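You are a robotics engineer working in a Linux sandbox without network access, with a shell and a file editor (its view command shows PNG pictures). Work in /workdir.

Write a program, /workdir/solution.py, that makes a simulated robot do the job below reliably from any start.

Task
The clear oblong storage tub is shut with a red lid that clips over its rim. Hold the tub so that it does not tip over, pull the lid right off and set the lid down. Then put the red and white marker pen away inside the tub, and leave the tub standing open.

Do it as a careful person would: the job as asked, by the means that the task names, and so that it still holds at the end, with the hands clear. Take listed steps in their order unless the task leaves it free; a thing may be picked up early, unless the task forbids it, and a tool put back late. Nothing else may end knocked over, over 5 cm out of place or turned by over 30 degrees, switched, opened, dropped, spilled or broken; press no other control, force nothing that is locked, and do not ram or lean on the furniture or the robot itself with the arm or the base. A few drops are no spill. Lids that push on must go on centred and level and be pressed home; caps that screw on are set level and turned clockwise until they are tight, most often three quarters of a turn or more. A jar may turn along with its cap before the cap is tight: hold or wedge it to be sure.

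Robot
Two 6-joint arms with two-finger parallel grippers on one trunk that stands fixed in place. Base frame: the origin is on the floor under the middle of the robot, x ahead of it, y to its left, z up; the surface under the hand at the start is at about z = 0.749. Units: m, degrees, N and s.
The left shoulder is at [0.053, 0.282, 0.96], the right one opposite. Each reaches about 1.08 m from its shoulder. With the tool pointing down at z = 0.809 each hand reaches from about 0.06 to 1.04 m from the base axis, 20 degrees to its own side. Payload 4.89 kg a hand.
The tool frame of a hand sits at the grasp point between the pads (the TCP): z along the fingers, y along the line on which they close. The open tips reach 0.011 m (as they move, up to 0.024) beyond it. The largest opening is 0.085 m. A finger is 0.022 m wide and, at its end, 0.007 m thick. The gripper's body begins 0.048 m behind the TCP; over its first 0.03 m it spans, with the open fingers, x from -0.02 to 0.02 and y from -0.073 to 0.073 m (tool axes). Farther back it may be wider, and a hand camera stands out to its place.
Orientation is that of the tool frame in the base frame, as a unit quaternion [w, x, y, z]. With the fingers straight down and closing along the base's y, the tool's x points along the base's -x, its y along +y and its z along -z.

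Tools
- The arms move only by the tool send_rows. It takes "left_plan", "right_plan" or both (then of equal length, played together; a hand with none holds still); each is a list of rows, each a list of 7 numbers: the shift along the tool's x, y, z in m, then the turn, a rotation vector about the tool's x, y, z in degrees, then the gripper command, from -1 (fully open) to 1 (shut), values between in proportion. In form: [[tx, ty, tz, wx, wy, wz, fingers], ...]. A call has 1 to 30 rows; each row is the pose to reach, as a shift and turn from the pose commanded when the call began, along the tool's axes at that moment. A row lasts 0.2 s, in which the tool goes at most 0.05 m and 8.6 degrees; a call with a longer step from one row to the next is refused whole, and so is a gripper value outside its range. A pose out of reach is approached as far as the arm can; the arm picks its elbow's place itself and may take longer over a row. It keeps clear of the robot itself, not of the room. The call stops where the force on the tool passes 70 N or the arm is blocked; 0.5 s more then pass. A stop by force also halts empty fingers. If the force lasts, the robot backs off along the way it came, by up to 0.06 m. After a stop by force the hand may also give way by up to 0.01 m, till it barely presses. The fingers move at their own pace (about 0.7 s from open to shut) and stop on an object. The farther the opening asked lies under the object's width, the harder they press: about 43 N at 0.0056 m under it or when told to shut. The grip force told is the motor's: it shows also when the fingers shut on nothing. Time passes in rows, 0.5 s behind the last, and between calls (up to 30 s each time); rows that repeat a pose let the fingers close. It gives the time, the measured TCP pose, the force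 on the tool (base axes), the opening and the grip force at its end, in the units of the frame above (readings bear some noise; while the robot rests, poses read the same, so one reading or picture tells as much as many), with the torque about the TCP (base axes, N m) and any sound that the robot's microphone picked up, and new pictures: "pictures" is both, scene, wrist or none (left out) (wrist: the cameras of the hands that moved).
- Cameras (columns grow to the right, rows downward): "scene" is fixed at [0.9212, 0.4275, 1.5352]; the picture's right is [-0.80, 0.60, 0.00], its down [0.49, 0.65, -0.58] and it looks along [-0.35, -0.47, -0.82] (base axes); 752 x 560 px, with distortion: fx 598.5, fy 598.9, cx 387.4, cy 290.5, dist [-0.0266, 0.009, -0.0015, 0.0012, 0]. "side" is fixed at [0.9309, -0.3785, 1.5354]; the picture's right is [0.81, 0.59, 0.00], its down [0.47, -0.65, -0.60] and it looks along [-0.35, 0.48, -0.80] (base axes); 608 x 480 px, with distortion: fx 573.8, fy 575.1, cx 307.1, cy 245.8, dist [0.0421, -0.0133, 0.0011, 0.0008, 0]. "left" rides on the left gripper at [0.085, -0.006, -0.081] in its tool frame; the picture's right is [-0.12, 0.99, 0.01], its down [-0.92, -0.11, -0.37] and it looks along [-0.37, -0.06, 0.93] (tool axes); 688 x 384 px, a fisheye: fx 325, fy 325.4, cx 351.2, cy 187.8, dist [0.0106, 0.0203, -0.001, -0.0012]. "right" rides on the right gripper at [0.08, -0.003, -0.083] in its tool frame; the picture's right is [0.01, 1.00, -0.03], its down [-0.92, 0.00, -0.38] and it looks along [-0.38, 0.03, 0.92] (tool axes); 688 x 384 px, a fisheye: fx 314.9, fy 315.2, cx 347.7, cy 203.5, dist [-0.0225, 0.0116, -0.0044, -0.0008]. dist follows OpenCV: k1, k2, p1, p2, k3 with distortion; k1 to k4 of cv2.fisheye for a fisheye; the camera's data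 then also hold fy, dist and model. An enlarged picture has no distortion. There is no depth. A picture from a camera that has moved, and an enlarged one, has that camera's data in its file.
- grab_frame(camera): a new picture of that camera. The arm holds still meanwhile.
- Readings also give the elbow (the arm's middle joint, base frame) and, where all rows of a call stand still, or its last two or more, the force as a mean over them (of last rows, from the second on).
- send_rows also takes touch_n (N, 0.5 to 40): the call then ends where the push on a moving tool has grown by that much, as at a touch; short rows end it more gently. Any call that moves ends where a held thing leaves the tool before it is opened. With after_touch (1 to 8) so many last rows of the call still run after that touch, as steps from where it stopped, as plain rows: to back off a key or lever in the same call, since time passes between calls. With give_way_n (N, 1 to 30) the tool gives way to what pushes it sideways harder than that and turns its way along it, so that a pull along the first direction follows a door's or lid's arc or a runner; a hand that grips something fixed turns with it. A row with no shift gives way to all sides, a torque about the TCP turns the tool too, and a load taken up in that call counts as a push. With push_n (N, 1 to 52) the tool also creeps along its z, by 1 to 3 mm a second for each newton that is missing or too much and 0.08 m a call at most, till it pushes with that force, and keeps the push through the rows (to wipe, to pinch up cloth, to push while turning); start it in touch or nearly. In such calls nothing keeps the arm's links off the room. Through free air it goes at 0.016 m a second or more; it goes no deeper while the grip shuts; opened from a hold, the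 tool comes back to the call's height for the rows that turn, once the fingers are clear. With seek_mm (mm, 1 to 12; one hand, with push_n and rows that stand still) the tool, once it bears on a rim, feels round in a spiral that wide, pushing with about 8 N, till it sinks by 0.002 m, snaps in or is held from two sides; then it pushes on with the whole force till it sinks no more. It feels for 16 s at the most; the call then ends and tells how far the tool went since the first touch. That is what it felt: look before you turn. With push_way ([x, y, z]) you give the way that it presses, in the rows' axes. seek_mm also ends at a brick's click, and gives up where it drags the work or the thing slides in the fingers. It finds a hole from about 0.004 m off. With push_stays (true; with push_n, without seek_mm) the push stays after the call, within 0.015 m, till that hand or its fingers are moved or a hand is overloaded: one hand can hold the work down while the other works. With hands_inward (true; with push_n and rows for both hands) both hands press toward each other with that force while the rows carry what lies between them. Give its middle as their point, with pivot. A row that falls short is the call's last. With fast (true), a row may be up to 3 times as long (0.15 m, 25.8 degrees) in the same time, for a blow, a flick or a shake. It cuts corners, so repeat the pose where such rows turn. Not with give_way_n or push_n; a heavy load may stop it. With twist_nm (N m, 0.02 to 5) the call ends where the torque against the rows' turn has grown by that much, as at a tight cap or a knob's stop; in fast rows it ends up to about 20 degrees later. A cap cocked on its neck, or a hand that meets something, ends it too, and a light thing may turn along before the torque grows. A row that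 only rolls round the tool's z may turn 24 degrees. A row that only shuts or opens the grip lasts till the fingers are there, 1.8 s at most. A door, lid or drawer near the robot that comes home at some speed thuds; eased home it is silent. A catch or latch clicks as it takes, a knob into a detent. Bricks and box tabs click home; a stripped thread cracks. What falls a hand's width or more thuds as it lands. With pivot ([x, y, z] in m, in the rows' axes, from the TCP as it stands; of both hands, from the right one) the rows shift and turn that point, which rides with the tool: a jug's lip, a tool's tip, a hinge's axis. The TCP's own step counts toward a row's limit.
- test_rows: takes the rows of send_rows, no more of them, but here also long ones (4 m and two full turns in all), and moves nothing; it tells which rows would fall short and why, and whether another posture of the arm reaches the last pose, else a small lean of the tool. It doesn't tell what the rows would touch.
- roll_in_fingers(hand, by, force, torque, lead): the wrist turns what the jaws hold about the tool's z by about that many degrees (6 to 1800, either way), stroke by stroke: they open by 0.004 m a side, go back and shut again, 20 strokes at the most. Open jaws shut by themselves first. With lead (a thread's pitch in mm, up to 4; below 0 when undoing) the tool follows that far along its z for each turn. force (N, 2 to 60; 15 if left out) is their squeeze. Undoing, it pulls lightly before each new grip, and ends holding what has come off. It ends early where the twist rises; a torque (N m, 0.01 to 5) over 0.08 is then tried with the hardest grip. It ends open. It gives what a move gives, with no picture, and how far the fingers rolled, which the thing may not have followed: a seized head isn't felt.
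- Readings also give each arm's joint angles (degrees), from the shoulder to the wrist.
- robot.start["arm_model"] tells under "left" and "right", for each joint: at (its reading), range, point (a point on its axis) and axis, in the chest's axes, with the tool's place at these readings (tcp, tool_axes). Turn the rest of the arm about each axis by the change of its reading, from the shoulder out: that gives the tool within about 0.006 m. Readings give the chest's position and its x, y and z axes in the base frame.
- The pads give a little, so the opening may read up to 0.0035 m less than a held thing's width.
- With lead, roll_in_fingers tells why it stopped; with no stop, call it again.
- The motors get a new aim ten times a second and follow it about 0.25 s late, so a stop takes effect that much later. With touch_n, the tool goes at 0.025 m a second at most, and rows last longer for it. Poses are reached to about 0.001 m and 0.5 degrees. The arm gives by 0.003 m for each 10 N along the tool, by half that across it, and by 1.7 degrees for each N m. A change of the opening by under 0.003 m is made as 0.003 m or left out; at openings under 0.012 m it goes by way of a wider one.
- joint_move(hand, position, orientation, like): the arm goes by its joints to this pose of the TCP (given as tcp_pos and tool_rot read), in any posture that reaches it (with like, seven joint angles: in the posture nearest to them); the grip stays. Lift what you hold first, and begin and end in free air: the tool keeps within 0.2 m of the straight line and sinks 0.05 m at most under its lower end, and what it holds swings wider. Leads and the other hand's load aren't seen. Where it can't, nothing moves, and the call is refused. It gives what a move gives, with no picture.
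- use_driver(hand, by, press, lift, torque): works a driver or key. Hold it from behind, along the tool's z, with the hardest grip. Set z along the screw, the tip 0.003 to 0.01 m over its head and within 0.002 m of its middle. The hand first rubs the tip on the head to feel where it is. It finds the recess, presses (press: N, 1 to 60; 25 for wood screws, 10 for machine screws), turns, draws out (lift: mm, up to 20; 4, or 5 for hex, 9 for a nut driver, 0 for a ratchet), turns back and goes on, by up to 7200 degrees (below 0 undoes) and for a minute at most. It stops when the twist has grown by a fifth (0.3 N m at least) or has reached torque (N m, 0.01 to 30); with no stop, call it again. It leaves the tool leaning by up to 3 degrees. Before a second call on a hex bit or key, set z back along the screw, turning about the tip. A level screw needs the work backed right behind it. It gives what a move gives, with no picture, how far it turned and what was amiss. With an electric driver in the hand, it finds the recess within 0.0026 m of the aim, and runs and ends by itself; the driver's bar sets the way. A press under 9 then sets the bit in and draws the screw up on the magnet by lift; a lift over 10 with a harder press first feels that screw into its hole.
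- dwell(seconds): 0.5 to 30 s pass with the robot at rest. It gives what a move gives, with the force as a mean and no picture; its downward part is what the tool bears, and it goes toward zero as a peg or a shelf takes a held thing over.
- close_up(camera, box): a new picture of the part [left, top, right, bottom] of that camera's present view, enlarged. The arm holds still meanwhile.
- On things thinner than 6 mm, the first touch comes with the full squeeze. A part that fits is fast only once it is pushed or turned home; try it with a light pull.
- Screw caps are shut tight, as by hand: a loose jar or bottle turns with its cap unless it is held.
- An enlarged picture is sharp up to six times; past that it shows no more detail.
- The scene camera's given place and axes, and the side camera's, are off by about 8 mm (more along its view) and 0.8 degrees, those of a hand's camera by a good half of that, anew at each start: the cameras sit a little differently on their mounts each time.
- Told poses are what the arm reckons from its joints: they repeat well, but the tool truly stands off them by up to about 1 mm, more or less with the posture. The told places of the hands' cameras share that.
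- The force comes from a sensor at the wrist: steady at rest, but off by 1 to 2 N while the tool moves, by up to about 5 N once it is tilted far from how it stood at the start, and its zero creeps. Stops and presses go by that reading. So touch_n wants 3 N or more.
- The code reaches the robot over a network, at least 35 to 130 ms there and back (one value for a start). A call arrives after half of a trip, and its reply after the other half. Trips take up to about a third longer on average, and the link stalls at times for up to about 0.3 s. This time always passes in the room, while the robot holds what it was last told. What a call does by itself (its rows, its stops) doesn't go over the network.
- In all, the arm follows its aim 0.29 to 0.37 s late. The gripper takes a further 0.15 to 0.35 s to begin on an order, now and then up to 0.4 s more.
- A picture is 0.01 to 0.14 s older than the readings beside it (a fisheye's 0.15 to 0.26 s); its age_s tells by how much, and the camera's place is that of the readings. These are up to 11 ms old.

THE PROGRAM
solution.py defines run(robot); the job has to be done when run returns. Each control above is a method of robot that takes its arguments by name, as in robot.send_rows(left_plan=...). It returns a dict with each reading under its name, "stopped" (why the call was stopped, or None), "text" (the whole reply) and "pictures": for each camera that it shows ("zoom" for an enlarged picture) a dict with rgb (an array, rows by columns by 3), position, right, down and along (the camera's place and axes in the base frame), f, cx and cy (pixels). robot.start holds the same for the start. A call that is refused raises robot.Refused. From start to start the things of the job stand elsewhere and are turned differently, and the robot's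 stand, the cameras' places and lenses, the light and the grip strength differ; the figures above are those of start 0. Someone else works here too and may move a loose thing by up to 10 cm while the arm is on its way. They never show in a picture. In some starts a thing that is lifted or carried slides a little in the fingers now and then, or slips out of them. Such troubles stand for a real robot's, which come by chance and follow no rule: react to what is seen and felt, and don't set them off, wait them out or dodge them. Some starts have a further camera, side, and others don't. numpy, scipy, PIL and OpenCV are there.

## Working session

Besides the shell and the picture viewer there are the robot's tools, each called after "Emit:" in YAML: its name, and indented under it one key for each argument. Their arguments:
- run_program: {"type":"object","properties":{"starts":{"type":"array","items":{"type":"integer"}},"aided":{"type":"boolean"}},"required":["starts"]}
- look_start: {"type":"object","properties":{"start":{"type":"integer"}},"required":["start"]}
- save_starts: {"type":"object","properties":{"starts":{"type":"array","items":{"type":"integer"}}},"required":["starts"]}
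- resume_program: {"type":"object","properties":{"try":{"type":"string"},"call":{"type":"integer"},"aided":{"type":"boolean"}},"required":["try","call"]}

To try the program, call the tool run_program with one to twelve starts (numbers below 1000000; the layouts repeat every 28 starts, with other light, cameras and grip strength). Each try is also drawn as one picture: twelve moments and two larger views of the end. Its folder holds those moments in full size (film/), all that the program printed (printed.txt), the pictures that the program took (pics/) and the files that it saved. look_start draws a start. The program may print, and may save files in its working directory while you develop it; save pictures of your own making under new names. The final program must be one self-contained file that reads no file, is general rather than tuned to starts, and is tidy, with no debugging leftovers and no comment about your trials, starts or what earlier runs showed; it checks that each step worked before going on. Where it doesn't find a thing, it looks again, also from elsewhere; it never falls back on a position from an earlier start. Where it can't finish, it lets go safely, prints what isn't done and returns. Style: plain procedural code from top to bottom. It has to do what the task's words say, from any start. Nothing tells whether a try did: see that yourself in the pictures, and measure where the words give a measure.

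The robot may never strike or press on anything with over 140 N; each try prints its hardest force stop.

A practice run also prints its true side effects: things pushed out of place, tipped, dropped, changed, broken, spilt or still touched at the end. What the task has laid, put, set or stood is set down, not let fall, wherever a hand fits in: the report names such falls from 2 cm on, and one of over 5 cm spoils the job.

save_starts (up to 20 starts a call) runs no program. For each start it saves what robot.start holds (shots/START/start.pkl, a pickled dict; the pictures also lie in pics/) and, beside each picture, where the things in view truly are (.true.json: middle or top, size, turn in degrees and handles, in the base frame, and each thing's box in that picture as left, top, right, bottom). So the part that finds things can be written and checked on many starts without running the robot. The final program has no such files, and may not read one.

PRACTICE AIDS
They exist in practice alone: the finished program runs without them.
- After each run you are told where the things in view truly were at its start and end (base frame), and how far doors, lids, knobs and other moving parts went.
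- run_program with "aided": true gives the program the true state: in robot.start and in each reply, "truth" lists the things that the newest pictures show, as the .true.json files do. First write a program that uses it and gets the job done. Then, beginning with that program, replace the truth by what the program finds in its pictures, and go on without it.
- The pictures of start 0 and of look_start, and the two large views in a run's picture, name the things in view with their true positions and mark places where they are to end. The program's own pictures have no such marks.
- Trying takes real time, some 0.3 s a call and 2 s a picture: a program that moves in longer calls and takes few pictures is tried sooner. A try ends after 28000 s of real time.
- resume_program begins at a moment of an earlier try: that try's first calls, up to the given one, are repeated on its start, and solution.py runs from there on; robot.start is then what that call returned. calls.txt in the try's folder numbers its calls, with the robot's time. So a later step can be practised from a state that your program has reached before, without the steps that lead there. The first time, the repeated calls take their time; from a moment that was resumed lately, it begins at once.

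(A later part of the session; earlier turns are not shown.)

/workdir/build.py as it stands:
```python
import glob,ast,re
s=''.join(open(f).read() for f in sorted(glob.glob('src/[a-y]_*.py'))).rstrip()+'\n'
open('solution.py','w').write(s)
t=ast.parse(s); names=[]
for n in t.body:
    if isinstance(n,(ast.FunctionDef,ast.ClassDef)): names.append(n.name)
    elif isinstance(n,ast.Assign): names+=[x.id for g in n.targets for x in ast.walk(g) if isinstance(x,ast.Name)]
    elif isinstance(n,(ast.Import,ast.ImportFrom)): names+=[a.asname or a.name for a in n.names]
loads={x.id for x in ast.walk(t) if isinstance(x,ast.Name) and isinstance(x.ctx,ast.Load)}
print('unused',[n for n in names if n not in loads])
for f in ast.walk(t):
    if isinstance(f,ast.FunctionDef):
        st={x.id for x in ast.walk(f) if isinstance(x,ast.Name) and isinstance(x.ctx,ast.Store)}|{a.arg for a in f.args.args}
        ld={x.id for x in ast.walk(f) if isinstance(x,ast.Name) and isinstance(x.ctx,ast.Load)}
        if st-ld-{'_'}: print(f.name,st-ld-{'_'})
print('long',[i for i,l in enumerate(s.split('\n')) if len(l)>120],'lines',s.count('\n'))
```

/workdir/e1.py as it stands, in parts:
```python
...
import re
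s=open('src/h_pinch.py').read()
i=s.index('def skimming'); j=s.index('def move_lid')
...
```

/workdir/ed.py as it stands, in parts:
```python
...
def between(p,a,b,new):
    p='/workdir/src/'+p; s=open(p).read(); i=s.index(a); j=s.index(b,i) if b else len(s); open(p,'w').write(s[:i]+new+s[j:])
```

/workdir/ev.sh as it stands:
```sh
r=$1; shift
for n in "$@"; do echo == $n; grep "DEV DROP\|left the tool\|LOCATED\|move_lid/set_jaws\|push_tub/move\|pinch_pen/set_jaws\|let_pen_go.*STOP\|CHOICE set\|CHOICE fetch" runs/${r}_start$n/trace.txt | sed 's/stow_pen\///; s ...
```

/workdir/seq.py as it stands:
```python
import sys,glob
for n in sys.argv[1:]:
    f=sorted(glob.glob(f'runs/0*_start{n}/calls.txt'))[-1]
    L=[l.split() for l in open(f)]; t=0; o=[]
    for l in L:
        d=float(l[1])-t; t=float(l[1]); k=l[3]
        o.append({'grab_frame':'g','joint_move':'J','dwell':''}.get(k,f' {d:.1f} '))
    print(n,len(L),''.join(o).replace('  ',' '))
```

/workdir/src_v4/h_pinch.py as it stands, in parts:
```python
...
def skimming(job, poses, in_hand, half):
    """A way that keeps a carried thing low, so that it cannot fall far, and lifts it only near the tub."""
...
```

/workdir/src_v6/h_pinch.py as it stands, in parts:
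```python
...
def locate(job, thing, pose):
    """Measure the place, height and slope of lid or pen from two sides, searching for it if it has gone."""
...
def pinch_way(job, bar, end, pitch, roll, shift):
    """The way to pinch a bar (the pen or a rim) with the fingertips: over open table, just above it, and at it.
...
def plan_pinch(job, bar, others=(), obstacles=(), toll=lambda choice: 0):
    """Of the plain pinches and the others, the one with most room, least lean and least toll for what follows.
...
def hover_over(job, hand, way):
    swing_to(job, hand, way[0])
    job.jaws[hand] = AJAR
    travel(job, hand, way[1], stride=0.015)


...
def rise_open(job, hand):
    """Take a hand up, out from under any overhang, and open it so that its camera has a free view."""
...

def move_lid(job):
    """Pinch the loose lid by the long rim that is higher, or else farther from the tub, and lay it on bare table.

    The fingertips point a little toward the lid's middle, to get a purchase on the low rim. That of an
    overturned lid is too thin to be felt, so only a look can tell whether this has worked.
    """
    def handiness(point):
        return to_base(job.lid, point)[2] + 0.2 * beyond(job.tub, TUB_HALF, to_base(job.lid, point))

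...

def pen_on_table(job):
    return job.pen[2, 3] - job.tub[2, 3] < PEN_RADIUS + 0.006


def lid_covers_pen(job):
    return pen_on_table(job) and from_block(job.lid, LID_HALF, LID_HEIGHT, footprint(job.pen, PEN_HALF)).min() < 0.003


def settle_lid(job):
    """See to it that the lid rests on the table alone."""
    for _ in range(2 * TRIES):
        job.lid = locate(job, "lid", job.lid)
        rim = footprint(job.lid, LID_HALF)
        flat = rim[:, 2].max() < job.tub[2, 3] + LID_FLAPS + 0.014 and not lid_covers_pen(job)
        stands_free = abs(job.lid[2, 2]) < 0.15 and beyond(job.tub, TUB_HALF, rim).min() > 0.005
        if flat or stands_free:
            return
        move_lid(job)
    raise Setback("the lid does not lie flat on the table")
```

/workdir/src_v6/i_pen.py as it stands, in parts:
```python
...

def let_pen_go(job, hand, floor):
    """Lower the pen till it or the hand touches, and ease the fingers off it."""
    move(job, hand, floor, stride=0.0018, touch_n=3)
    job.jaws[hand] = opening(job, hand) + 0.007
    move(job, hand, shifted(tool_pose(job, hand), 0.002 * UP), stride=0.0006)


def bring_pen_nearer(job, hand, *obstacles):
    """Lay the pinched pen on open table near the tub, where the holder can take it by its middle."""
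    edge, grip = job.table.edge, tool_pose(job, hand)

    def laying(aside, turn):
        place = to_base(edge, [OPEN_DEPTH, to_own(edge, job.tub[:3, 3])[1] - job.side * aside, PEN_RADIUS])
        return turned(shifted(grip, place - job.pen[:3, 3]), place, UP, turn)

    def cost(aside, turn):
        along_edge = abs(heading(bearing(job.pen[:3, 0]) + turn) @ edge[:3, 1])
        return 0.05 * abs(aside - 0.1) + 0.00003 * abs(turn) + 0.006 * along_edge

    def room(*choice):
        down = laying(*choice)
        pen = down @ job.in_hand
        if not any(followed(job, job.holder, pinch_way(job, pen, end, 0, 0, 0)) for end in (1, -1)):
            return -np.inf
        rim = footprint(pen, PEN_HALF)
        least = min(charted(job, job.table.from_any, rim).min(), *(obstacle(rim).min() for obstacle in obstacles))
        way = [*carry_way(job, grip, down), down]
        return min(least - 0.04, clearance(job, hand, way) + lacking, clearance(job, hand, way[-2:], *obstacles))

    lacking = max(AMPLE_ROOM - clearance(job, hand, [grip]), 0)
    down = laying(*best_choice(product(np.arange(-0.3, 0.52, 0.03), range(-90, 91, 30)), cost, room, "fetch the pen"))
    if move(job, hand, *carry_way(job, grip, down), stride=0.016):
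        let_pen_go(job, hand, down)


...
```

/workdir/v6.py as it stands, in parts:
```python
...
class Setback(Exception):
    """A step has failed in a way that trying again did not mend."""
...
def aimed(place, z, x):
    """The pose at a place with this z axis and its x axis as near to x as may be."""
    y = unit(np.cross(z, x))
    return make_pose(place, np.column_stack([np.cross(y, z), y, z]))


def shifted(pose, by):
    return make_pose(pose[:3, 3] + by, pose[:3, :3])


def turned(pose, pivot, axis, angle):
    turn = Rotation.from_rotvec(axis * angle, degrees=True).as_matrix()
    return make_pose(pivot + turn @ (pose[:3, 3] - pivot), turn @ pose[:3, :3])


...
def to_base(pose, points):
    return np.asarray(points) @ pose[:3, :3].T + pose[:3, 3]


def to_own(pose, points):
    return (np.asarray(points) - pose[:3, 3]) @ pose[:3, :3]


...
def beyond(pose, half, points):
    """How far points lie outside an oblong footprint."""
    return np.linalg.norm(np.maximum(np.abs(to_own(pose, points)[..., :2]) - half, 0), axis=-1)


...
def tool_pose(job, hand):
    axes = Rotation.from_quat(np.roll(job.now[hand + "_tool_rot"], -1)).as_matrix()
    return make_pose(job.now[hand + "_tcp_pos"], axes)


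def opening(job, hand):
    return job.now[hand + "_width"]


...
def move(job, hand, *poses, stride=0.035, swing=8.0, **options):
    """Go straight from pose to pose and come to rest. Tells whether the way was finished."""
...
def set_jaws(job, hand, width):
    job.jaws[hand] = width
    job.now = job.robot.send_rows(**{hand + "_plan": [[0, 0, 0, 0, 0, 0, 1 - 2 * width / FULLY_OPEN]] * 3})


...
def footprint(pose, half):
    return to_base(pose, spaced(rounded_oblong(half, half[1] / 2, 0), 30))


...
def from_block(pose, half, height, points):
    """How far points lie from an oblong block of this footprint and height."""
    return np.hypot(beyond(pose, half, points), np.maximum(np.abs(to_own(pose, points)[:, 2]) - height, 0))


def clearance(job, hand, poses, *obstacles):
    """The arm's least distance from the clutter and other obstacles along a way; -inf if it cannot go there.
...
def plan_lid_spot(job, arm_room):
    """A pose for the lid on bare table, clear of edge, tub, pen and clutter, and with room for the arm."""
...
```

Emit:
resume_program:
  try: "067_start171"
  call: 70

```text
start 171: the program ran to its end; ended at 162 s after 3 calls; force stops 0; side effects: none; picture: runs/069_start171/film.png
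truly, at the start (base frame, m): trimmings tub middle [0.817, 0.216, 0.787], turned -47.0 degrees; marker pen middle [0.529, -0.155, 0.766], turned -80.0 degrees; small spray bottle trigger middle [0.805, -0.169, 0.937], turned to -0.0 degrees (shut 0.0, open 20.0); hand vacuum power button middle [0.55, -0.4, 0.909], slid to -0.0 (shut 0.0, open 0.002); small spray bottle middle [0.82, -0.196, 0.869], turned -62.0 degrees; box lid middle [0.867, -0.059, 0.851], turned -140.0 degrees; hand vacuum middle [0.62, -0.36, 0.833], turned -150.0 degrees; lid middle [0.817, 0.216, 0.816], turned -47.0 degrees; gift box middle [0.867, -0.059, 0.804], turned -140.0 degrees
truly, at the end (base frame, m): trimmings tub middle [0.818, 0.217, 0.787], turned -47.0 degrees; marker pen middle [0.82, 0.216, 0.77], turned 134.0 degrees; lid middle [0.712, 0.023, 0.771], turned -87.0 degrees; hand vacuum power button middle [0.55, -0.4, 0.909], slid to -0.0 (shut 0.0, open 0.002); ball of twine middle [1.032, 0.374, 0.79], turned -106.0 degrees; gift box middle [0.867, -0.059, 0.804], turned -140.0 degrees; box lid middle [0.867, -0.059, 0.851], turned -140.0 degrees; gold sequin jar middle [1.029, 0.018, 0.795], turned -131.0 degrees; gold sequin jar cap middle [1.029, 0.018, 0.83], turned -131.0 degrees; hand vacuum middle [0.62, -0.36, 0.833], turned -150.0 degrees; neon yellow pom-pom middle [1.022, -0.113, 0.77], turned -115.0 degrees; neon yellow pom-pom middle [1.033, -0.109, 0.77], turned -115.0 degrees; light green pom-pom middle [1.015, -0.121, 0.77], turned -115.0 degrees; dark green pom-pom middle [1.028, -0.122, 0.779], turned -115.0 degrees; neon yellow pom-pom middle [1.043, -0.111, 0.77], turned -115.0 degrees; white pom-pom middle [1.028, -0.122, 0.77], turned -115.0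 degrees
truly, parts that move: small spray bottle trigger turns from 0 (shut) to 20 (open) degrees: -0 at the start, -0 to -0 on the way, -0 at the end; hand vacuum power button slides from 0 (shut) to 2 (open) mm: -0 at the start, -0 to -0 on the way, -0 at the end; kitchen scale tare button slides from 0 (shut) to 2 (open) mm: -0 at the start, -0 to -0 on the way, -0 at the end; ink pad lid turns from 0 (shut) to 178 (open) degrees: -0 at the start, -0 to -0 on the way, -0 at the end; top pedestal drawer slides from 0 (shut) to 455 (open) mm: 0 at the start, 0 to 0 on the way, 0 at the end
['t: 153.1', 'left_tcp_pos: [0.8184, 0.2164, 0.7963]', 'left_tool_rot: [-0.002, 0.393, 0.92, -0.001]', 'left_force: [-0.1, 0.9, 1.2]', 'left_torque: [-0.11, -0.01, 0.03]', 'left_width: 0.0164', 'left_finger_force: 35.5', "stopped in row 20 (left hand): the force on the tool changed by as much as was asked; the commanded pose now lies on the row's line, as far along as the tool got"]
['t: 154.2', 'left_tcp_pos: [0.8184, 0.2164, 0.7963]', 'left_tool_rot: [-0.002, 0.393, 0.92, -0.001]', 'left_force: [0.0, 0.6, 0.9]', 'left_mean force: [-0.04, 0.73, 0.8]', 'left_torque: [-0.08, 0.01, 0.04]', 'left_width: 0.0164', 'left_finger_force: 36.4']
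['t: 160.9', 'left_tcp_pos: [0.8186, 0.2164, 0.7986]', 'left_tool_rot: [-0.002, 0.393, 0.92, -0.001]', 'left_force: [0.3, 0.1, 0.6]', 'left_mean force: [0.4, 0.06, 0.98]', 'left_torque: [0.0, 0.04, 0.01]', 'left_width: 0.0232', 'left_finger_force: 0.1']
['t: 162.0', 'left_tcp_pos: [0.8186, 0.2163, 0.7986]', 'left_tool_rot: [-0.002, 0.393, 0.92, -0.001]', 'left_force: [0.3, 0.1, 0.5]', 'left_mean force: [0.29, 0.06, 0.44]', 'left_torque: [-0.03, 0.04, 0.02]', 'left_width: 0.0232', 'left_finger_force: 0.0']
```

```bash
cd /workdir && python seq.py $(seq 112 179) | grep -o "^[0-9]* \|g [0-9.]* [0-9.]* [0-9.]* [0-9.]* [0-9.]* JgJgJgJg*$" | tr -d '\n' | sed 's/JgJgJgJg*/\n/g' | awk '{printf "%s:%s ", $1, $5}'; echo; cat > solution.py <<'E'
def show(s):
    print([l[:300] for l in s['text'].split('\n') if not l.startswith(('right','chest','left_j','left j','left_e','left_tool'))])
def run(robot):
    w=robot.start['left_width']+0.007; f=1-2*w/0.085
    for _ in range(3): show(robot.send_rows(left_plan=[[0,0,0,0,0,0,f]]))
    show(robot.send_rows(left_plan=[[0,0,-0.0005*min(k,4),0,0,0,f] for k in range(1,7)]))
E
```

```text
112:6.7 113:2.3 114:2.3 115:2.3 116:2.4 117:6.7 118:2.4 119:2.3 120:2.1 121:2.4 122:2.4 123:2.3 124:2.2 125:2.2 126:6.7 127:2.2 128:2.3 129:2.1 130:2.3 131:4.6 133:2.3 134:2.1 135:4.7 137:2.4 138:2.4 139:2.4 140:2.3 141:2.1 142:2.3 143:6.8 144:2.3 145:2.4 146:2.3 147:2.3 148:2.3 149:4.6 151:6.7 152:2.1 153:2.3 154:2.4 155:6.7 156:2.3 157:2.1 158:5.7 159:2.2 160:2.2 161:2.4 162:2.4 163:2.3 164:2.3 165:2.4 166:2.1 167:2.1 168:4.7 170:6.7 171:4.9 173:2.4 174:2.2 175:2.3 176:2.4 177:6.7 178:2.3 179:2.7 
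```

Emit:
resume_program:
  try: "067_start171"
  call: 70

```text
start 171: the program ran to its end; ended at 163 s after 4 calls; force stops 0; side effects: none; picture: runs/070_start171/film.png
truly, at the start (base frame, m): trimmings tub middle [0.817, 0.216, 0.787], turned -47.0 degrees; marker pen middle [0.529, -0.155, 0.766], turned -80.0 degrees; small spray bottle trigger middle [0.805, -0.169, 0.937], turned to -0.0 degrees (shut 0.0, open 20.0); hand vacuum power button middle [0.55, -0.4, 0.909], slid to -0.0 (shut 0.0, open 0.002); small spray bottle middle [0.82, -0.196, 0.869], turned -62.0 degrees; box lid middle [0.867, -0.059, 0.851], turned -140.0 degrees; hand vacuum middle [0.62, -0.36, 0.833], turned -150.0 degrees; lid middle [0.817, 0.216, 0.816], turned -47.0 degrees; gift box middle [0.867, -0.059, 0.804], turned -140.0 degrees
truly, at the end (base frame, m): trimmings tub middle [0.817, 0.217, 0.787], turned -47.0 degrees; marker pen middle [0.82, 0.216, 0.77], turned 134.0 degrees; lid middle [0.712, 0.023, 0.771], turned -87.0 degrees; hand vacuum power button middle [0.55, -0.4, 0.909], slid to -0.0 (shut 0.0, open 0.002); ball of twine middle [1.032, 0.374, 0.79], turned -106.0 degrees; gift box middle [0.867, -0.059, 0.804], turned -140.0 degrees; box lid middle [0.867, -0.059, 0.851], turned -140.0 degrees; gold sequin jar middle [1.029, 0.018, 0.795], turned -131.0 degrees; gold sequin jar cap middle [1.029, 0.018, 0.83], turned -131.0 degrees; hand vacuum middle [0.62, -0.36, 0.833], turned -150.0 degrees; neon yellow pom-pom middle [1.022, -0.113, 0.77], turned -115.0 degrees; neon yellow pom-pom middle [1.033, -0.109, 0.77], turned -115.0 degrees; light green pom-pom middle [1.015, -0.121, 0.77], turned -115.0 degrees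; dark green pom-pom middle [1.028, -0.122, 0.779], turned -115.0 degrees; neon yellow pom-pom middle [1.043, -0.111, 0.77], turned -115.0 degrees; white pom-pom middle [1.028, -0.122, 0.77], turned -115.0 degrees
truly, parts that move: small spray bottle trigger turns from 0 (shut) to 20 (open) degrees: -0 at the start, -0 to -0 on the way, -0 at the end; hand vacuum power button slides from 0 (shut) to 2 (open) mm: -0 at the start, -0 to -0 on the way, -0 at the end
['t: 158.8', 'left_tcp_pos: [0.8184, 0.2164, 0.7964]', 'left_force: [0.0, 0.5, 1.0]', 'left_mean force: [0.08, 0.52, 0.83]', 'left_torque: [-0.07, -0.02, 0.05]', 'left_width: 0.0164', 'left_finger_force: 0.2']
['t: 159.8', 'left_tcp_pos: [0.8184, 0.2164, 0.7964]', 'left_force: [0.1, 0.5, 1.2]', 'left_mean force: [0.12, 0.48, 0.94]', 'left_torque: [-0.06, -0.02, 0.04]', 'left_width: 0.0164', 'left_finger_force: 0.0']
['t: 160.7', 'left_tcp_pos: [0.8184, 0.2164, 0.7964]', 'left_force: [0.2, 0.4, 1.2]', 'left_mean force: [0.14, 0.51, 0.98]', 'left_torque: [-0.06, 0.0, 0.05]', 'left_width: 0.0164', 'left_finger_force: 0.1']
['t: 162.7', 'left_tcp_pos: [0.818, 0.2164, 0.7983]', 'left_force: [-0.1, -0.2, 0.1]', 'left_mean force: [0.07, -0.04, 0.83]', 'left_torque: [0.02, -0.03, 0.01]', 'left_width: 0.0232', 'left_finger_force: 0.0']
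```

```bash
cd /workdir && cat > solution.py <<'E'
def show(s):
    print([l[:100] for l in s['text'].split('\n') if not l.startswith(('right','chest','left_j','left j','left_e','left_tool','left_force'))])
def run(robot):
    w=robot.start['left_width']+0.006; f=1-2*w/0.085
    show(robot.send_rows(left_plan=[[0,0,-0.0025,0,0,0,1]]*3))
    show(robot.send_rows(left_plan=[[0,0,0,0,0,0,f]]*3))
    for d in (0.003,0.006): show(robot.send_rows(left_plan=[[0,0,0,0,0,0,f-2*d/0.085]]*3))
E
grep -h "let_pen_go.*STOP" runs/06[236]*/trace.txt | grep put_pen | cut -c1-130 | head -20
```

```text
92 stow_pen/advance_pen/put_pen_in/let_pen_go/move l t 199.4 [0.8647, 0.0862, 0.7929] F [-0.6, 0.1, 1.3] w 0.0164 STOP stopped in 
70 stow_pen/advance_pen/put_pen_in/let_pen_go/move l t 149.2 [0.8298, 0.1192, 0.7945] F [0.8, -0.1, 0.2] w 0.0163 STOP stopped in 
76 stow_pen/advance_pen/put_pen_in/let_pen_go/move l t 166.2 [0.8588, 0.2165, 0.7983] F [-0.2, -0.3, 1.6] w 0.0164 STOP stopped in
92 stow_pen/advance_pen/put_pen_in/let_pen_go/move l t 192.3 [0.868, -0.0003, 0.794] F [-0.2, 0.5, 1.4] w 0.0163 STOP stopped in r
123 stow_pen/advance_pen/put_pen_in/let_pen_go/move l t 254.1 [0.8504, 0.1048, 0.7845] F [0.1, -0.2, 0.9] w 0.0166 STOP stopped in
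108 stow_pen/advance_pen/put_pen_in/let_pen_go/move l t 221.0 [0.8096, 0.1208, 0.786] F [0.3, 0.0, 0.7] w 0.0163 STOP stopped in r
103 stow_pen/advance_pen/put_pen_in/let_pen_go/move l t 209.5 [0.8311, 0.1189, 0.7946] F [0.3, 0.2, 0.0] w 0.0163 STOP stopped in 
91 stow_pen/advance_pen/put_pen_in/let_pen_go/move l t 189.8 [0.8621, 0.2266, 0.7983] F [0.4, 0.2, 1.5] w 0.0164 STOP stopped in r
126 stow_pen/advance_pen/put_pen_in/let_pen_go/move l t 261.5 [0.852, 0.1837, 0.7856] F [-1.0, 0.2, 0.3] w 0.0168 STOP stopped in 
91 stow_pen/advance_pen/put_pen_in/let_pen_go/move l t 188.2 [0.8193, 0.2156, 0.7955] F [0.6, 0.7, 0.1] w 0.0164 STOP stopped in r
95 stow_pen/advance_pen/put_pen_in/let_pen_go/move l t 203.6 [0.8546, 0.1072, 0.7905] F [0.1, 0.2, 1.0] w 0.0165 STOP stopped in r
92 stow_pen/advance_pen/put_pen_in/let_pen_go/move l t 195.5 [0.8728, 0.1768, 0.7937] F [0.2, 0.3, 1.4] w 0.0163 STOP stopped in r
91 stow_pen/advance_pen/put_pen_in/let_pen_go/move l t 176.7 [0.8545, 0.1218, 0.7983] F [-0.3, 0.2, 1.0] w 0.0163 STOP stopped in 
111 stow_pen/advance_pen/put_pen_in/let_pen_go/move l t 226.3 [0.8894, 0.0554, 0.7914] F [0.8, 0.3, 1.1] w 0.0164 STOP stopped in 
75 stow_pen/advance_pen/put_pen_in/let_pen_go/move l t 148.5 [0.8307, 0.1263, 0.7904] F [0.7, 1.0, 0.7] w 0.0163 STOP stopped in r
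90 stow_pen/advance_pen/put_pen_in/let_pen_go/move l t 199.7 [0.8433, 0.1734, 0.7836] F [-0.6, 0.2, 0.5] w 0.0165 STOP stopped in 
93 stow_pen/advance_pen/put_pen_in/let_pen_go/move l t 193.7 [0.8501, 0.1046, 0.7847] F [-0.1, -0.2, 1.2] w 0.0166 STOP stopped in
138 stow_pen/advance_pen/put_pen_in/let_pen_go/move l t 276.4 [0.8087, 0.1201, 0.787] F [0.6, -0.3, -0.2] w 0.0163 STOP stopped in
```

Emit:
resume_program:
  try: "067_start171"
  call: 70

```text
start 171: the program ran to its end; ended at 159 s after 4 calls; force stops 0; side effects: trimmings tub is still touched; picture: runs/071_start171/film.png
truly, at the start (base frame, m): trimmings tub middle [0.817, 0.216, 0.787], turned -47.0 degrees; marker pen middle [0.529, -0.155, 0.766], turned -80.0 degrees; small spray bottle trigger middle [0.805, -0.169, 0.937], turned to -0.0 degrees (shut 0.0, open 20.0); hand vacuum power button middle [0.55, -0.4, 0.909], slid to -0.0 (shut 0.0, open 0.002); small spray bottle middle [0.82, -0.196, 0.869], turned -62.0 degrees; box lid middle [0.867, -0.059, 0.851], turned -140.0 degrees; hand vacuum middle [0.62, -0.36, 0.833], turned -150.0 degrees; lid middle [0.817, 0.216, 0.816], turned -47.0 degrees; gift box middle [0.867, -0.059, 0.804], turned -140.0 degrees
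truly, at the end (base frame, m): trimmings tub middle [0.818, 0.217, 0.787], turned -47.0 degrees; marker pen middle [0.82, 0.216, 0.77], turned 134.0 degrees; lid middle [0.712, 0.023, 0.771], turned -87.0 degrees; hand vacuum power button middle [0.55, -0.4, 0.909], slid to -0.0 (shut 0.0, open 0.002); ball of twine middle [1.032, 0.374, 0.79], turned -106.0 degrees; gift box middle [0.867, -0.059, 0.804], turned -140.0 degrees; box lid middle [0.867, -0.059, 0.851], turned -140.0 degrees; gold sequin jar middle [1.029, 0.018, 0.795], turned -131.0 degrees; gold sequin jar cap middle [1.029, 0.018, 0.83], turned -131.0 degrees; hand vacuum middle [0.62, -0.36, 0.833], turned -150.0 degrees; neon yellow pom-pom middle [1.022, -0.113, 0.77], turned -115.0 degrees; neon yellow pom-pom middle [1.033, -0.109, 0.77], turned -115.0 degrees; light green pom-pom middle [1.015, -0.121, 0.77], turned -115.0 degrees; dark green pom-pom middle [1.028, -0.122, 0.779], turned -115.0 degrees; neon yellow pom-pom middle [1.043, -0.111, 0.77], turned -115.0 degrees; white pom-pom middle [1.028, -0.122, 0.77], turned -115.0 degrees
truly, parts that move: small spray bottle trigger turns from 0 (shut) to 20 (open) degrees: -0 at the start, -0 to -0 on the way, -0 at the end; hand vacuum power button slides from 0 (shut) to 2 (open) mm: -0 at the start, -0 to -0 on the way, -0 at the end
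['t: 154.4', 'left_tcp_pos: [0.8183, 0.2165, 0.7984]', 'left_mean force: [0.4, 0.16, 0.51]', 'left_torque: [-0.02, 0.06, 0.03]', 'left_width: 0.0164', 'left_finger_force: 35.9']
['t: 155.9', 'left_tcp_pos: [0.8183, 0.2165, 0.7984]', 'left_mean force: [0.41, 0.09, 0.45]', 'left_torque: [-0.05, 0.02, 0.02]', 'left_width: 0.0224', 'left_finger_force: 0.0']
['t: 157.3', 'left_tcp_pos: [0.8183, 0.2165, 0.7987]', 'left_mean force: [0.46, 0.24, 0.94]', 'left_torque: [-0.04, 0.05, 0.01]', 'left_width: 0.0252', 'left_finger_force: 0.0']
['t: 158.6', 'left_tcp_pos: [0.8185, 0.2165, 0.7994]', 'left_mean force: [0.35, 0.24, 1.44]', 'left_torque: [0.03, -0.05, 0.04]', 'left_width: 0.0284', 'left_finger_force: 0.0']
```

```bash
cd /workdir && python - <<'E'
from ed import *
between('i_pen.py','def let_pen_go(','def bring_pen_nearer','''def let_pen_go(job, hand, floor):
    """Lower the pen till it or the hand touches, back off just enough to free the fingers, and part them."""
    move(job, hand, floor, stride=0.0018, touch_n=3)
    move(job, hand, shifted(tool_pose(job, hand), 0.003 * UP))
    set_jaws(job, hand, opening(job, hand) + 0.006)


''')
between('h_pinch.py','def move_lid(job):',None,'''def pen_on_table(job):
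    return job.pen[2, 3] - job.tub[2, 3] < PEN_RADIUS + 0.006


def lid_covers_pen(job):
    from_core = from_block(job.lid, np.subtract(LID_HALF, LID_CORNER), LID_HEIGHT, footprint(job.pen, PEN_HALF))
    return pen_on_table(job) and from_core.min() < LID_CORNER - 0.002


def handy_rim(job):
    """The middle of the lid's long rim that lies higher, and farther from the tub and from a pen beside it."""
    def handiness(place):
        from_pen = 0 if lid_covers_pen(job) else min(beyond(job.pen, PEN_HALF, place), 0.04)
        return place[2] + 0.2 * beyond(job.tub, TUB_HALF, place) + from_pen

    middles = [[0, side * (LID_HALF[1] - LID_RIM / 2), LID_HEIGHT] for side in (1, -1)]
    return aimed(max(to_base(job.lid, middles), key=handiness), UP, job.lid[:3, 0])


def pinch_rim(job, rim):
    """Feel down for the lid's rim and pinch it. Tells whether it, or the thin wall of an overturned lid, is held.

    The fingertips point a little toward the lid's middle, which gives them a purchase on the low rim.
    """
    inward = -np.sign(to_own(job.lid, rim[:3, 3])[1]) * job.lid[:3, 1]

    def toll(choice):
        return 0.06 * abs(pinch_way(job, rim, *choice[1:])[-1][:3, 2] @ inward - 0.3)

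    leaning = product([job.holder], (1, -1), range(-20, 21, 5), (-15, 15), [0])
    hand, *pinch = plan_pinch(job, rim, leaning, toll=toll)
    way = pinch_way(job, rim, *pinch)
    hover_over(job, hand, way)
    move(job, hand, way[-1], shifted(way[-1], -0.03 * UP), stride=0.003, touch_n=4)
    set_jaws(job, hand, 0)
    return opening(job, hand) > 0.001


def move_lid(job):
    """Pick the loose lid up and lay it on bare table."""
    hand, rim = job.holder, handy_rim(job)
    if pinch_rim(job, rim):
        grip = tool_pose(job, hand)
        in_hand = np.linalg.inv(grip) @ shifted(rim, -rim[:3, :3] @ to_own(job.lid, rim[:3, 3]))

        def laying(lid):
            lid = lid if lid[:3, 0] @ rim[:3, 0] > 0 else turned(lid, lid[:3, 3], UP, 180)
            return lid @ np.linalg.inv(in_hand)

        down = laying(plan_lid_spot(job, lambda lid: clearance(job, hand, [grip, laying(lid)])))
        if move(job, hand, *skimming(job, [grip, down], np.linalg.inv(grip) @ job.lid, LID_HALF), stride=0.016):
            move(job, hand, shifted(down, -0.02 * UP), stride=0.003, touch_n=4)
        job.lid = tool_pose(job, hand) @ in_hand
    set_jaws(job, hand, AJAR)
    rise_open(job, hand)


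def settle_lid(job):
    """See to it that the lid rests on the table alone."""
    for _ in range(2 * TRIES):
        job.lid = locate(job, "lid", job.lid)
        rim = footprint(job.lid, LID_HALF)
        flat = rim[:, 2].max() < job.tub[2, 3] + 0.03 and not lid_covers_pen(job)
        stands_free = abs(job.lid[2, 2]) < 0.15 and beyond(job.tub, TUB_HALF, rim).min() > 0.005
        if flat or stands_free:
            return
        move_lid(job)
    raise Setback("the lid does not lie flat on the table")


''')
E
python build.py
cat > hook_again.py <<'E'


_settle=settle_lid; _N=[3]
def settle_lid(job):
    _settle(job)
    while _N[0]:
        _N[0]-=1; move_lid(job); _settle(job)
E
cat src/*.py hook_again.py > solution.py
```

```text
unused ['run']
long [] lines 1353
```

Emit:
run_program:
  starts: [168,13,24,150]
  aided: true

```text
start 168: the program ran to its end; ended at 176 s after 92 calls; force stops 0; side effects: none; picture: runs/072_start168/film.png
truly, at the start (base frame, m): trimmings tub middle [0.837, 0.156, 0.779], turned -57.0 degrees; marker pen middle [0.714, -0.175, 0.758], turned 31.0 degrees; small spray bottle trigger middle [0.765, -0.249, 0.929], turned to -0.0 degrees (shut 0.0, open 20.0); small spray bottle middle [0.789, -0.268, 0.861], turned -39.0 degrees; hand vacuum power button middle [0.529, -0.51, 0.901], slid to -0.0 (shut 0.0, open 0.002); box lid middle [0.877, -0.144, 0.838], turned -152.0 degrees; hand vacuum middle [0.568, -0.439, 0.825], turned -119.0 degrees; gift box middle [0.877, -0.144, 0.794], turned -152.0 degrees; kitchen scale tare button middle [0.731, -0.457, 0.768], slid to -0.0 (shut 0.0, open 0.002)
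truly, at the end (base frame, m): trimmings tub middle [0.837, 0.155, 0.779], turned -57.0 degrees; marker pen middle [0.835, 0.155, 0.762], turned -57.0 degrees; hand vacuum power button middle [0.529, -0.51, 0.901], slid to -0.0 (shut 0.0, open 0.002); hand vacuum middle [0.568, -0.439, 0.825], turned -119.0 degrees; small spray bottle trigger middle [0.765, -0.249, 0.929], turned to -0.0 degrees (shut 0.0, open 20.0)
truly, parts that move: small spray bottle trigger turns from 0 (shut) to 20 (open) degrees: -0 at the start, -0 to -0 on the way, -0 at the end; hand vacuum power button slides from 0 (shut) to 2 (open) mm: -0 at the start, -0 to -0 on the way, -0 at the end; kitchen scale tare button slides from 0 (shut) to 2 (open) mm: -0 at the start, -0 to -0 on the way, -0 at the end; top pedestal drawer slides from 0 (shut) to 455 (open) mm: 0 at the start, 0 to 0 on the way, 0 at the end
The lid lies on the table, and the pen is inside the open tub.

start 13: the program ran to its end; ended at 209 s after 106 calls; force stops 0; side effects: none; picture: runs/072_start13/film.png
truly, at the start (base frame, m): trimmings tub middle [0.856, 0.107, 0.779], turned -45.0 degrees; marker pen middle [0.71, -0.228, 0.758], turned 72.0 degrees; small spray bottle trigger middle [0.787, -0.295, 0.929], turned to -0.0 degrees (shut 0.0, open 20.0); hand vacuum power button middle [0.576, -0.585, 0.901], slid to -0.0 (shut 0.0, open 0.002); small spray bottle middle [0.812, -0.312, 0.862], turned -35.0 degrees; hand vacuum middle [0.609, -0.511, 0.825], turned -114.0 degrees
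truly, at the end (base frame, m): trimmings tub middle [0.856, 0.106, 0.78], turned -45.0 degrees; marker pen middle [0.855, 0.108, 0.762], turned 135.0 degrees; hand vacuum power button middle [0.576, -0.585, 0.901], slid to -0.0 (shut 0.0, open 0.002); hand vacuum middle [0.609, -0.511, 0.825], turned -114.0 degrees; lid middle [0.599, -0.224, 0.763], turned -104.0 degrees; small spray bottle trigger middle [0.787, -0.295, 0.929], turned to -0.0 degrees (shut 0.0, open 20.0)
truly, parts that move: small spray bottle trigger turns from 0 (shut) to 20 (open) degrees: -0 at the start, -0 to -0 on the way, -0 at the end; hand vacuum power button slides from 0 (shut) to 2 (open) mm: -0 at the start, -0 to -0 on the way, -0 at the end; ink pad lid turns from 0 (shut) to 178 (open) degrees: -0 at the start, -0 to -0 on the way, -0 at the end; kitchen scale tare button slides from 0 (shut) to 2 (open) mm: -0 at the start, -0 to -0 on the way, -0 at the end; glue gun trigger slides from 0 (shut) to 11 (open) mm: -0 at the start, -0 to -0 on the way, -0 at the end; top pedestal drawer slides from 0 (shut) to 455 (open) mm: 0 at the start, 0 to 0 on the way, 0 at the end
The lid lies on the table, and the pen is inside the open tub.

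start 24: the program ran to its end; ended at 229 s after 121 calls; force stops 0; side effects: none; picture: runs/072_start24/film.png
truly, at the start (base frame, m): trimmings tub middle [0.827, 0.13, 0.782], turned -56.0 degrees; marker pen middle [0.588, -0.116, 0.761], turned -41.0 degrees; small spray bottle trigger middle [0.769, -0.26, 0.932], turned to -0.0 degrees (shut 0.0, open 20.0); small spray bottle middle [0.781, -0.288, 0.864], turned -66.0 degrees; hand vacuum power button middle [0.529, -0.509, 0.904], slid to -0.0 (shut 0.0, open 0.002); box lid middle [0.862, -0.173, 0.849], turned -154.0 degrees; hand vacuum middle [0.574, -0.443, 0.828], turned -124.0 degrees; gift box middle [0.862, -0.173, 0.8], turned -154.0 degrees; kitchen scale tare button middle [0.754, -0.475, 0.771], slid to -0.0 (shut 0.0, open 0.002); kitchen scale middle [0.854, -0.493, 0.761], turned -132.0 degrees; sequin dish middle [0.959, -0.351, 0.775], turned -136.0 degrees; lid middle [0.827, 0.13, 0.811], turned -56.0 degrees; ink pad lid middle [0.69, -0.599, 0.768], turned to -0.0 degrees (shut 0.0, open 178.0); gold sequin jar cap middle [1.003, -0.133, 0.825], turned -138.0 degrees; ink pad middle [0.693, -0.599, 0.759], turned -102.0 degrees
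truly, at the end (base frame, m): trimmings tub middle [0.828, 0.129, 0.782], turned -55.0 degrees; marker pen middle [0.826, 0.129, 0.764], turned -54.0 degrees; hand vacuum power button middle [0.529, -0.509, 0.904], slid to -0.0 (shut 0.0, open 0.002); hand vacuum middle [0.574, -0.443, 0.828], turned -124.0 degrees; lid middle [0.494, -0.243, 0.765], turned -121.0 degrees; small spray bottle trigger middle [0.769, -0.26, 0.932], turned to -0.0 degrees (shut 0.0, open 20.0)
truly, parts that move: small spray bottle trigger turns from 0 (shut) to 20 (open) degrees: -0 at the start, -0 to -0 on the way, -0 at the end; hand vacuum power button slides from 0 (shut) to 2 (open) mm: -0 at the start, -0 to -0 on the way, -0 at the end; kitchen scale tare button slides from 0 (shut) to 2 (open) mm: -0 at the start, -0 to -0 on the way, -0 at the end; ink pad lid turns from 0 (shut) to 178 (open) degrees: -0 at the start, -0 to -0 on the way, -0 at the end; top pedestal drawer slides from 0 (shut) to 455 (open) mm: 0 at the start, 0 to 0 on the way, 0 at the end
The lid lies on the table, and the pen is inside the open tub.

start 150: the program ran to its end; ended at 173 s after 88 calls; force stops 0; side effects: none; picture: runs/072_start150/film.png
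truly, at the start (base frame, m): trimmings tub middle [0.868, 0.0, 0.786], turned -50.0 degrees; marker pen middle [0.663, -0.193, 0.765], turned 20.0 degrees; small spray bottle trigger middle [0.729, -0.354, 0.936], turned to -0.0 degrees (shut 0.0, open 20.0); small spray bottle middle [0.757, -0.366, 0.868], turned -22.0 degrees; box lid middle [0.856, -0.269, 0.854], turned -142.0 degrees; gift box middle [0.856, -0.269, 0.805], turned -142.0 degrees; hand vacuum power button middle [0.487, -0.6, 0.908], slid to -0.0 (shut 0.0, open 0.002); kitchen scale tare button middle [0.733, -0.574, 0.775], slid to -0.0 (shut 0.0, open 0.002); hand vacuum middle [0.559, -0.564, 0.831], turned -153.0 degrees; gold sequin jar cap middle [1.004, -0.29, 0.829], turned -148.0 degrees; sequin dish middle [0.931, -0.485, 0.779], turned -174.0 degrees; gold sequin jar middle [1.004, -0.29, 0.794], turned -148.0 degrees; kitchen scale middle [0.827, -0.612, 0.765], turned -145.0 degrees
truly, at the end (base frame, m): trimmings tub middle [0.868, 0.0, 0.786], turned -50.0 degrees; marker pen middle [0.871, 0.0, 0.769], turned 131.0 degrees; hand vacuum power button middle [0.487, -0.6, 0.908], slid to -0.0 (shut 0.0, open 0.002); hand vacuum middle [0.559, -0.564, 0.831], turned -153.0 degrees; lid middle [0.528, -0.338, 0.769], turned -126.0 degrees; small spray bottle trigger middle [0.729, -0.354, 0.936], turned to -0.0 degrees (shut 0.0, open 20.0)
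truly, parts that move: small spray bottle trigger turns from 0 (shut) to 20 (open) degrees: -0 at the start, -0 to -0 on the way, -0 at the end; hand vacuum power button slides from 0 (shut) to 2 (open) mm: -0 at the start, -0 to -0 on the way, -0 at the end; kitchen scale tare button slides from 0 (shut) to 2 (open) mm: -0 at the start, -0 to -0 on the way, -0 at the end; top pedestal drawer slides from 0 (shut) to 455 (open) mm: 0 at the start, 0 to 0 on the way, 0 at the end; ink pad lid turns from 0 (shut) to 178 (open) degrees: -0 at the start, -0 to -0 on the way, -0 at the end
The lid lies on the table, and the pen is inside the open tub.
```

```bash
cd /workdir && sed -i 's/move_lid\/set_jaws/pinch_rim\/set_jaws/' ev.sh; sh ev.sh 072 168 13 24 150 | grep -v "CHOICE\|w 0.03[56]"
```

```text
== 168
     pen [0.714, -0.175, 0.758] 31.0 tilt 0 z [0.749, 0.767]
70 pinch_pen/set_jaws l [0.7136, -0.17, 0.7787] w 0.0167  
75 put_pen_in/let_pen_go/move l [0.8377, 0.1533, 0.7889] w 0.0163 TOUCH 22
     pen [0.835, 0.155, 0.762] -57.0 tilt 18 z [0.75, 0.773]
== 13
     pen [0.71, -0.228, 0.758] 72.0 tilt 0 z [0.749, 0.767]
     pen [0.779, -0.173, 0.758] 69.0 tilt 0 z [0.749, 0.767]
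85 pinch_pen/set_jaws l [0.7762, -0.1711, 0.776] w 0.0168  
90 put_pen_in/let_pen_go/move l [0.854, 0.1079, 0.7885] w 0.0165 TOUCH 21
     pen [0.855, 0.108, 0.762] 135.0 tilt 0 z [0.753, 0.771]
== 24
     pen [0.588, -0.116, 0.761] -41.0 tilt 0 z [0.752, 0.77]
     pen [0.631, -0.187, 0.761] -45.0 tilt 0 z [0.752, 0.77]
81 pinch_pen/set_jaws l [0.6331, -0.187, 0.7775] w 0.0163  
82 put_pen_in/move l [0.5889, -0.1418, 0.8139] w 0.0 STOP stopped in row 10 (left hand): the held thing left the to
     pen [0.583, -0.14, 0.76] -46.0 tilt 36 z [0.747, 0.773]
100 pinch_pen/set_jaws l [0.584, -0.1374, 0.7782] w 0.0168  
105 put_pen_in/let_pen_go/move l [0.8267, 0.1325, 0.7913] w 0.0163 TOUCH 20
     pen [0.826, 0.129, 0.764] -54.0 tilt 36 z [0.751, 0.777]
== 150
     pen [0.663, -0.193, 0.765] 20.0 tilt 0 z [0.756, 0.774]
67 pinch_pen/set_jaws l [0.6642, -0.1897, 0.7822] w 0.0168  
72 put_pen_in/let_pen_go/move l [0.8686, 0.0, 0.7944] w 0.0168 TOUCH 21
     pen [0.871, 0.0, 0.769] 131.0 tilt 0 z [0.76, 0.778]
```

```bash
cd /workdir && python build.py && wc -l solution.py && ls && ls src && cat hook_over.py hook_again.py hook_flip.py hook_drop.py
```

```text
unused ['run']
long [] lines 1353
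1353 solution.py
arm.py
build.py
cam.py
dev.py
e1.py
ed.py
ev.sh
exp.py
exp_head.py
files.txt
hook_again.py
hook_cramp.py
hook_drop.py
hook_far.py
hook_flip.py
hook_over.py
hook_pinch.py
hook_rim.py
hook_tub.py
kin.py
lib0.py
m0.png
m1.png
mont.py
pen.sh
pics
res3.pkl
res4.pkl
res8.pkl
runs
seq.py
sh.sh
shots
solution.py
src
src_v1
src_v2
src_v3
src_v4
src_v5
src_v6
start0
t.py
t10.py
t11.py
t12.py
t13.py
t14.py
t15.py
t16.py
t17.py
t18.py
t19.py
t2.py
t3.py
t4.py
t5.py
t6.py
t7.py
t8.py
t9.py
tr.py
trace.txt
v1.py
v2.py
v3.py
v4.py
v5.py
v6.py
a_head.py
b_arm.py
c_cam.py
d_find.py
e_map.py
f_tub.py
g_lid.py
h_pinch.py
i_pen.py
y_run.py
z_dev.py
zz_plan.py


_drop0=_drop
def _drop(robot,who,kw):
    key=[k for k in kw if k.endswith('_plan')]
    if _DROPS and key and who.endswith('lay_lid/move') and 'touch_n' not in kw and isinstance(_DROPS[0][1],float):
        job=_JOB[0]; here=tool_pose(job,job.opener); ih=np.linalg.inv(clamp_pose(job,np.eye(4),38))
        over=[i for i,r in enumerate(kw[key[0]]) if beyond(stepped(here,np.array(r[:6]))@ih,LID_HALF,footprint(job.pen,PEN_HALF)).min()<0.005]
        _tr('OVER',over)
        if not over: return
        _DROPS[0][1]=over[int(_DROPS[0][1]*len(over))]+1
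    return _drop0(robot,who,kw)
def _PLAN(g): return [['lay_lid/move', float(g.random())]]


_settle=settle_lid; _N=[3]
def settle_lid(job):
    _settle(job)
    while _N[0]:
        _N[0]-=1; move_lid(job); _settle(job)


_skim,_settle=skimming,settle_lid
_H=[0.05]
def skimming(job,*a):
    w=_skim(job,*a)
    return [shifted(p,_H[0]*UP) for p in w] if _sys._getframe(1).f_code.co_name=='lay_lid' else w
def settle_lid(job):
    _settle(job)
    if _H[0]:
        _H[0]=0; move_lid(job); _settle(job)
def _PLAN(g):
    _H[0]=g.uniform(0.02,0.06); _tr('H',_H); return [['lay_lid/move', int(g.integers(9,16))]]
def _PLAN(g): return [['lay_lid/move', int(g.integers(1,9))], ['put_pen_in/move', -int(g.integers(5,11))]]
```

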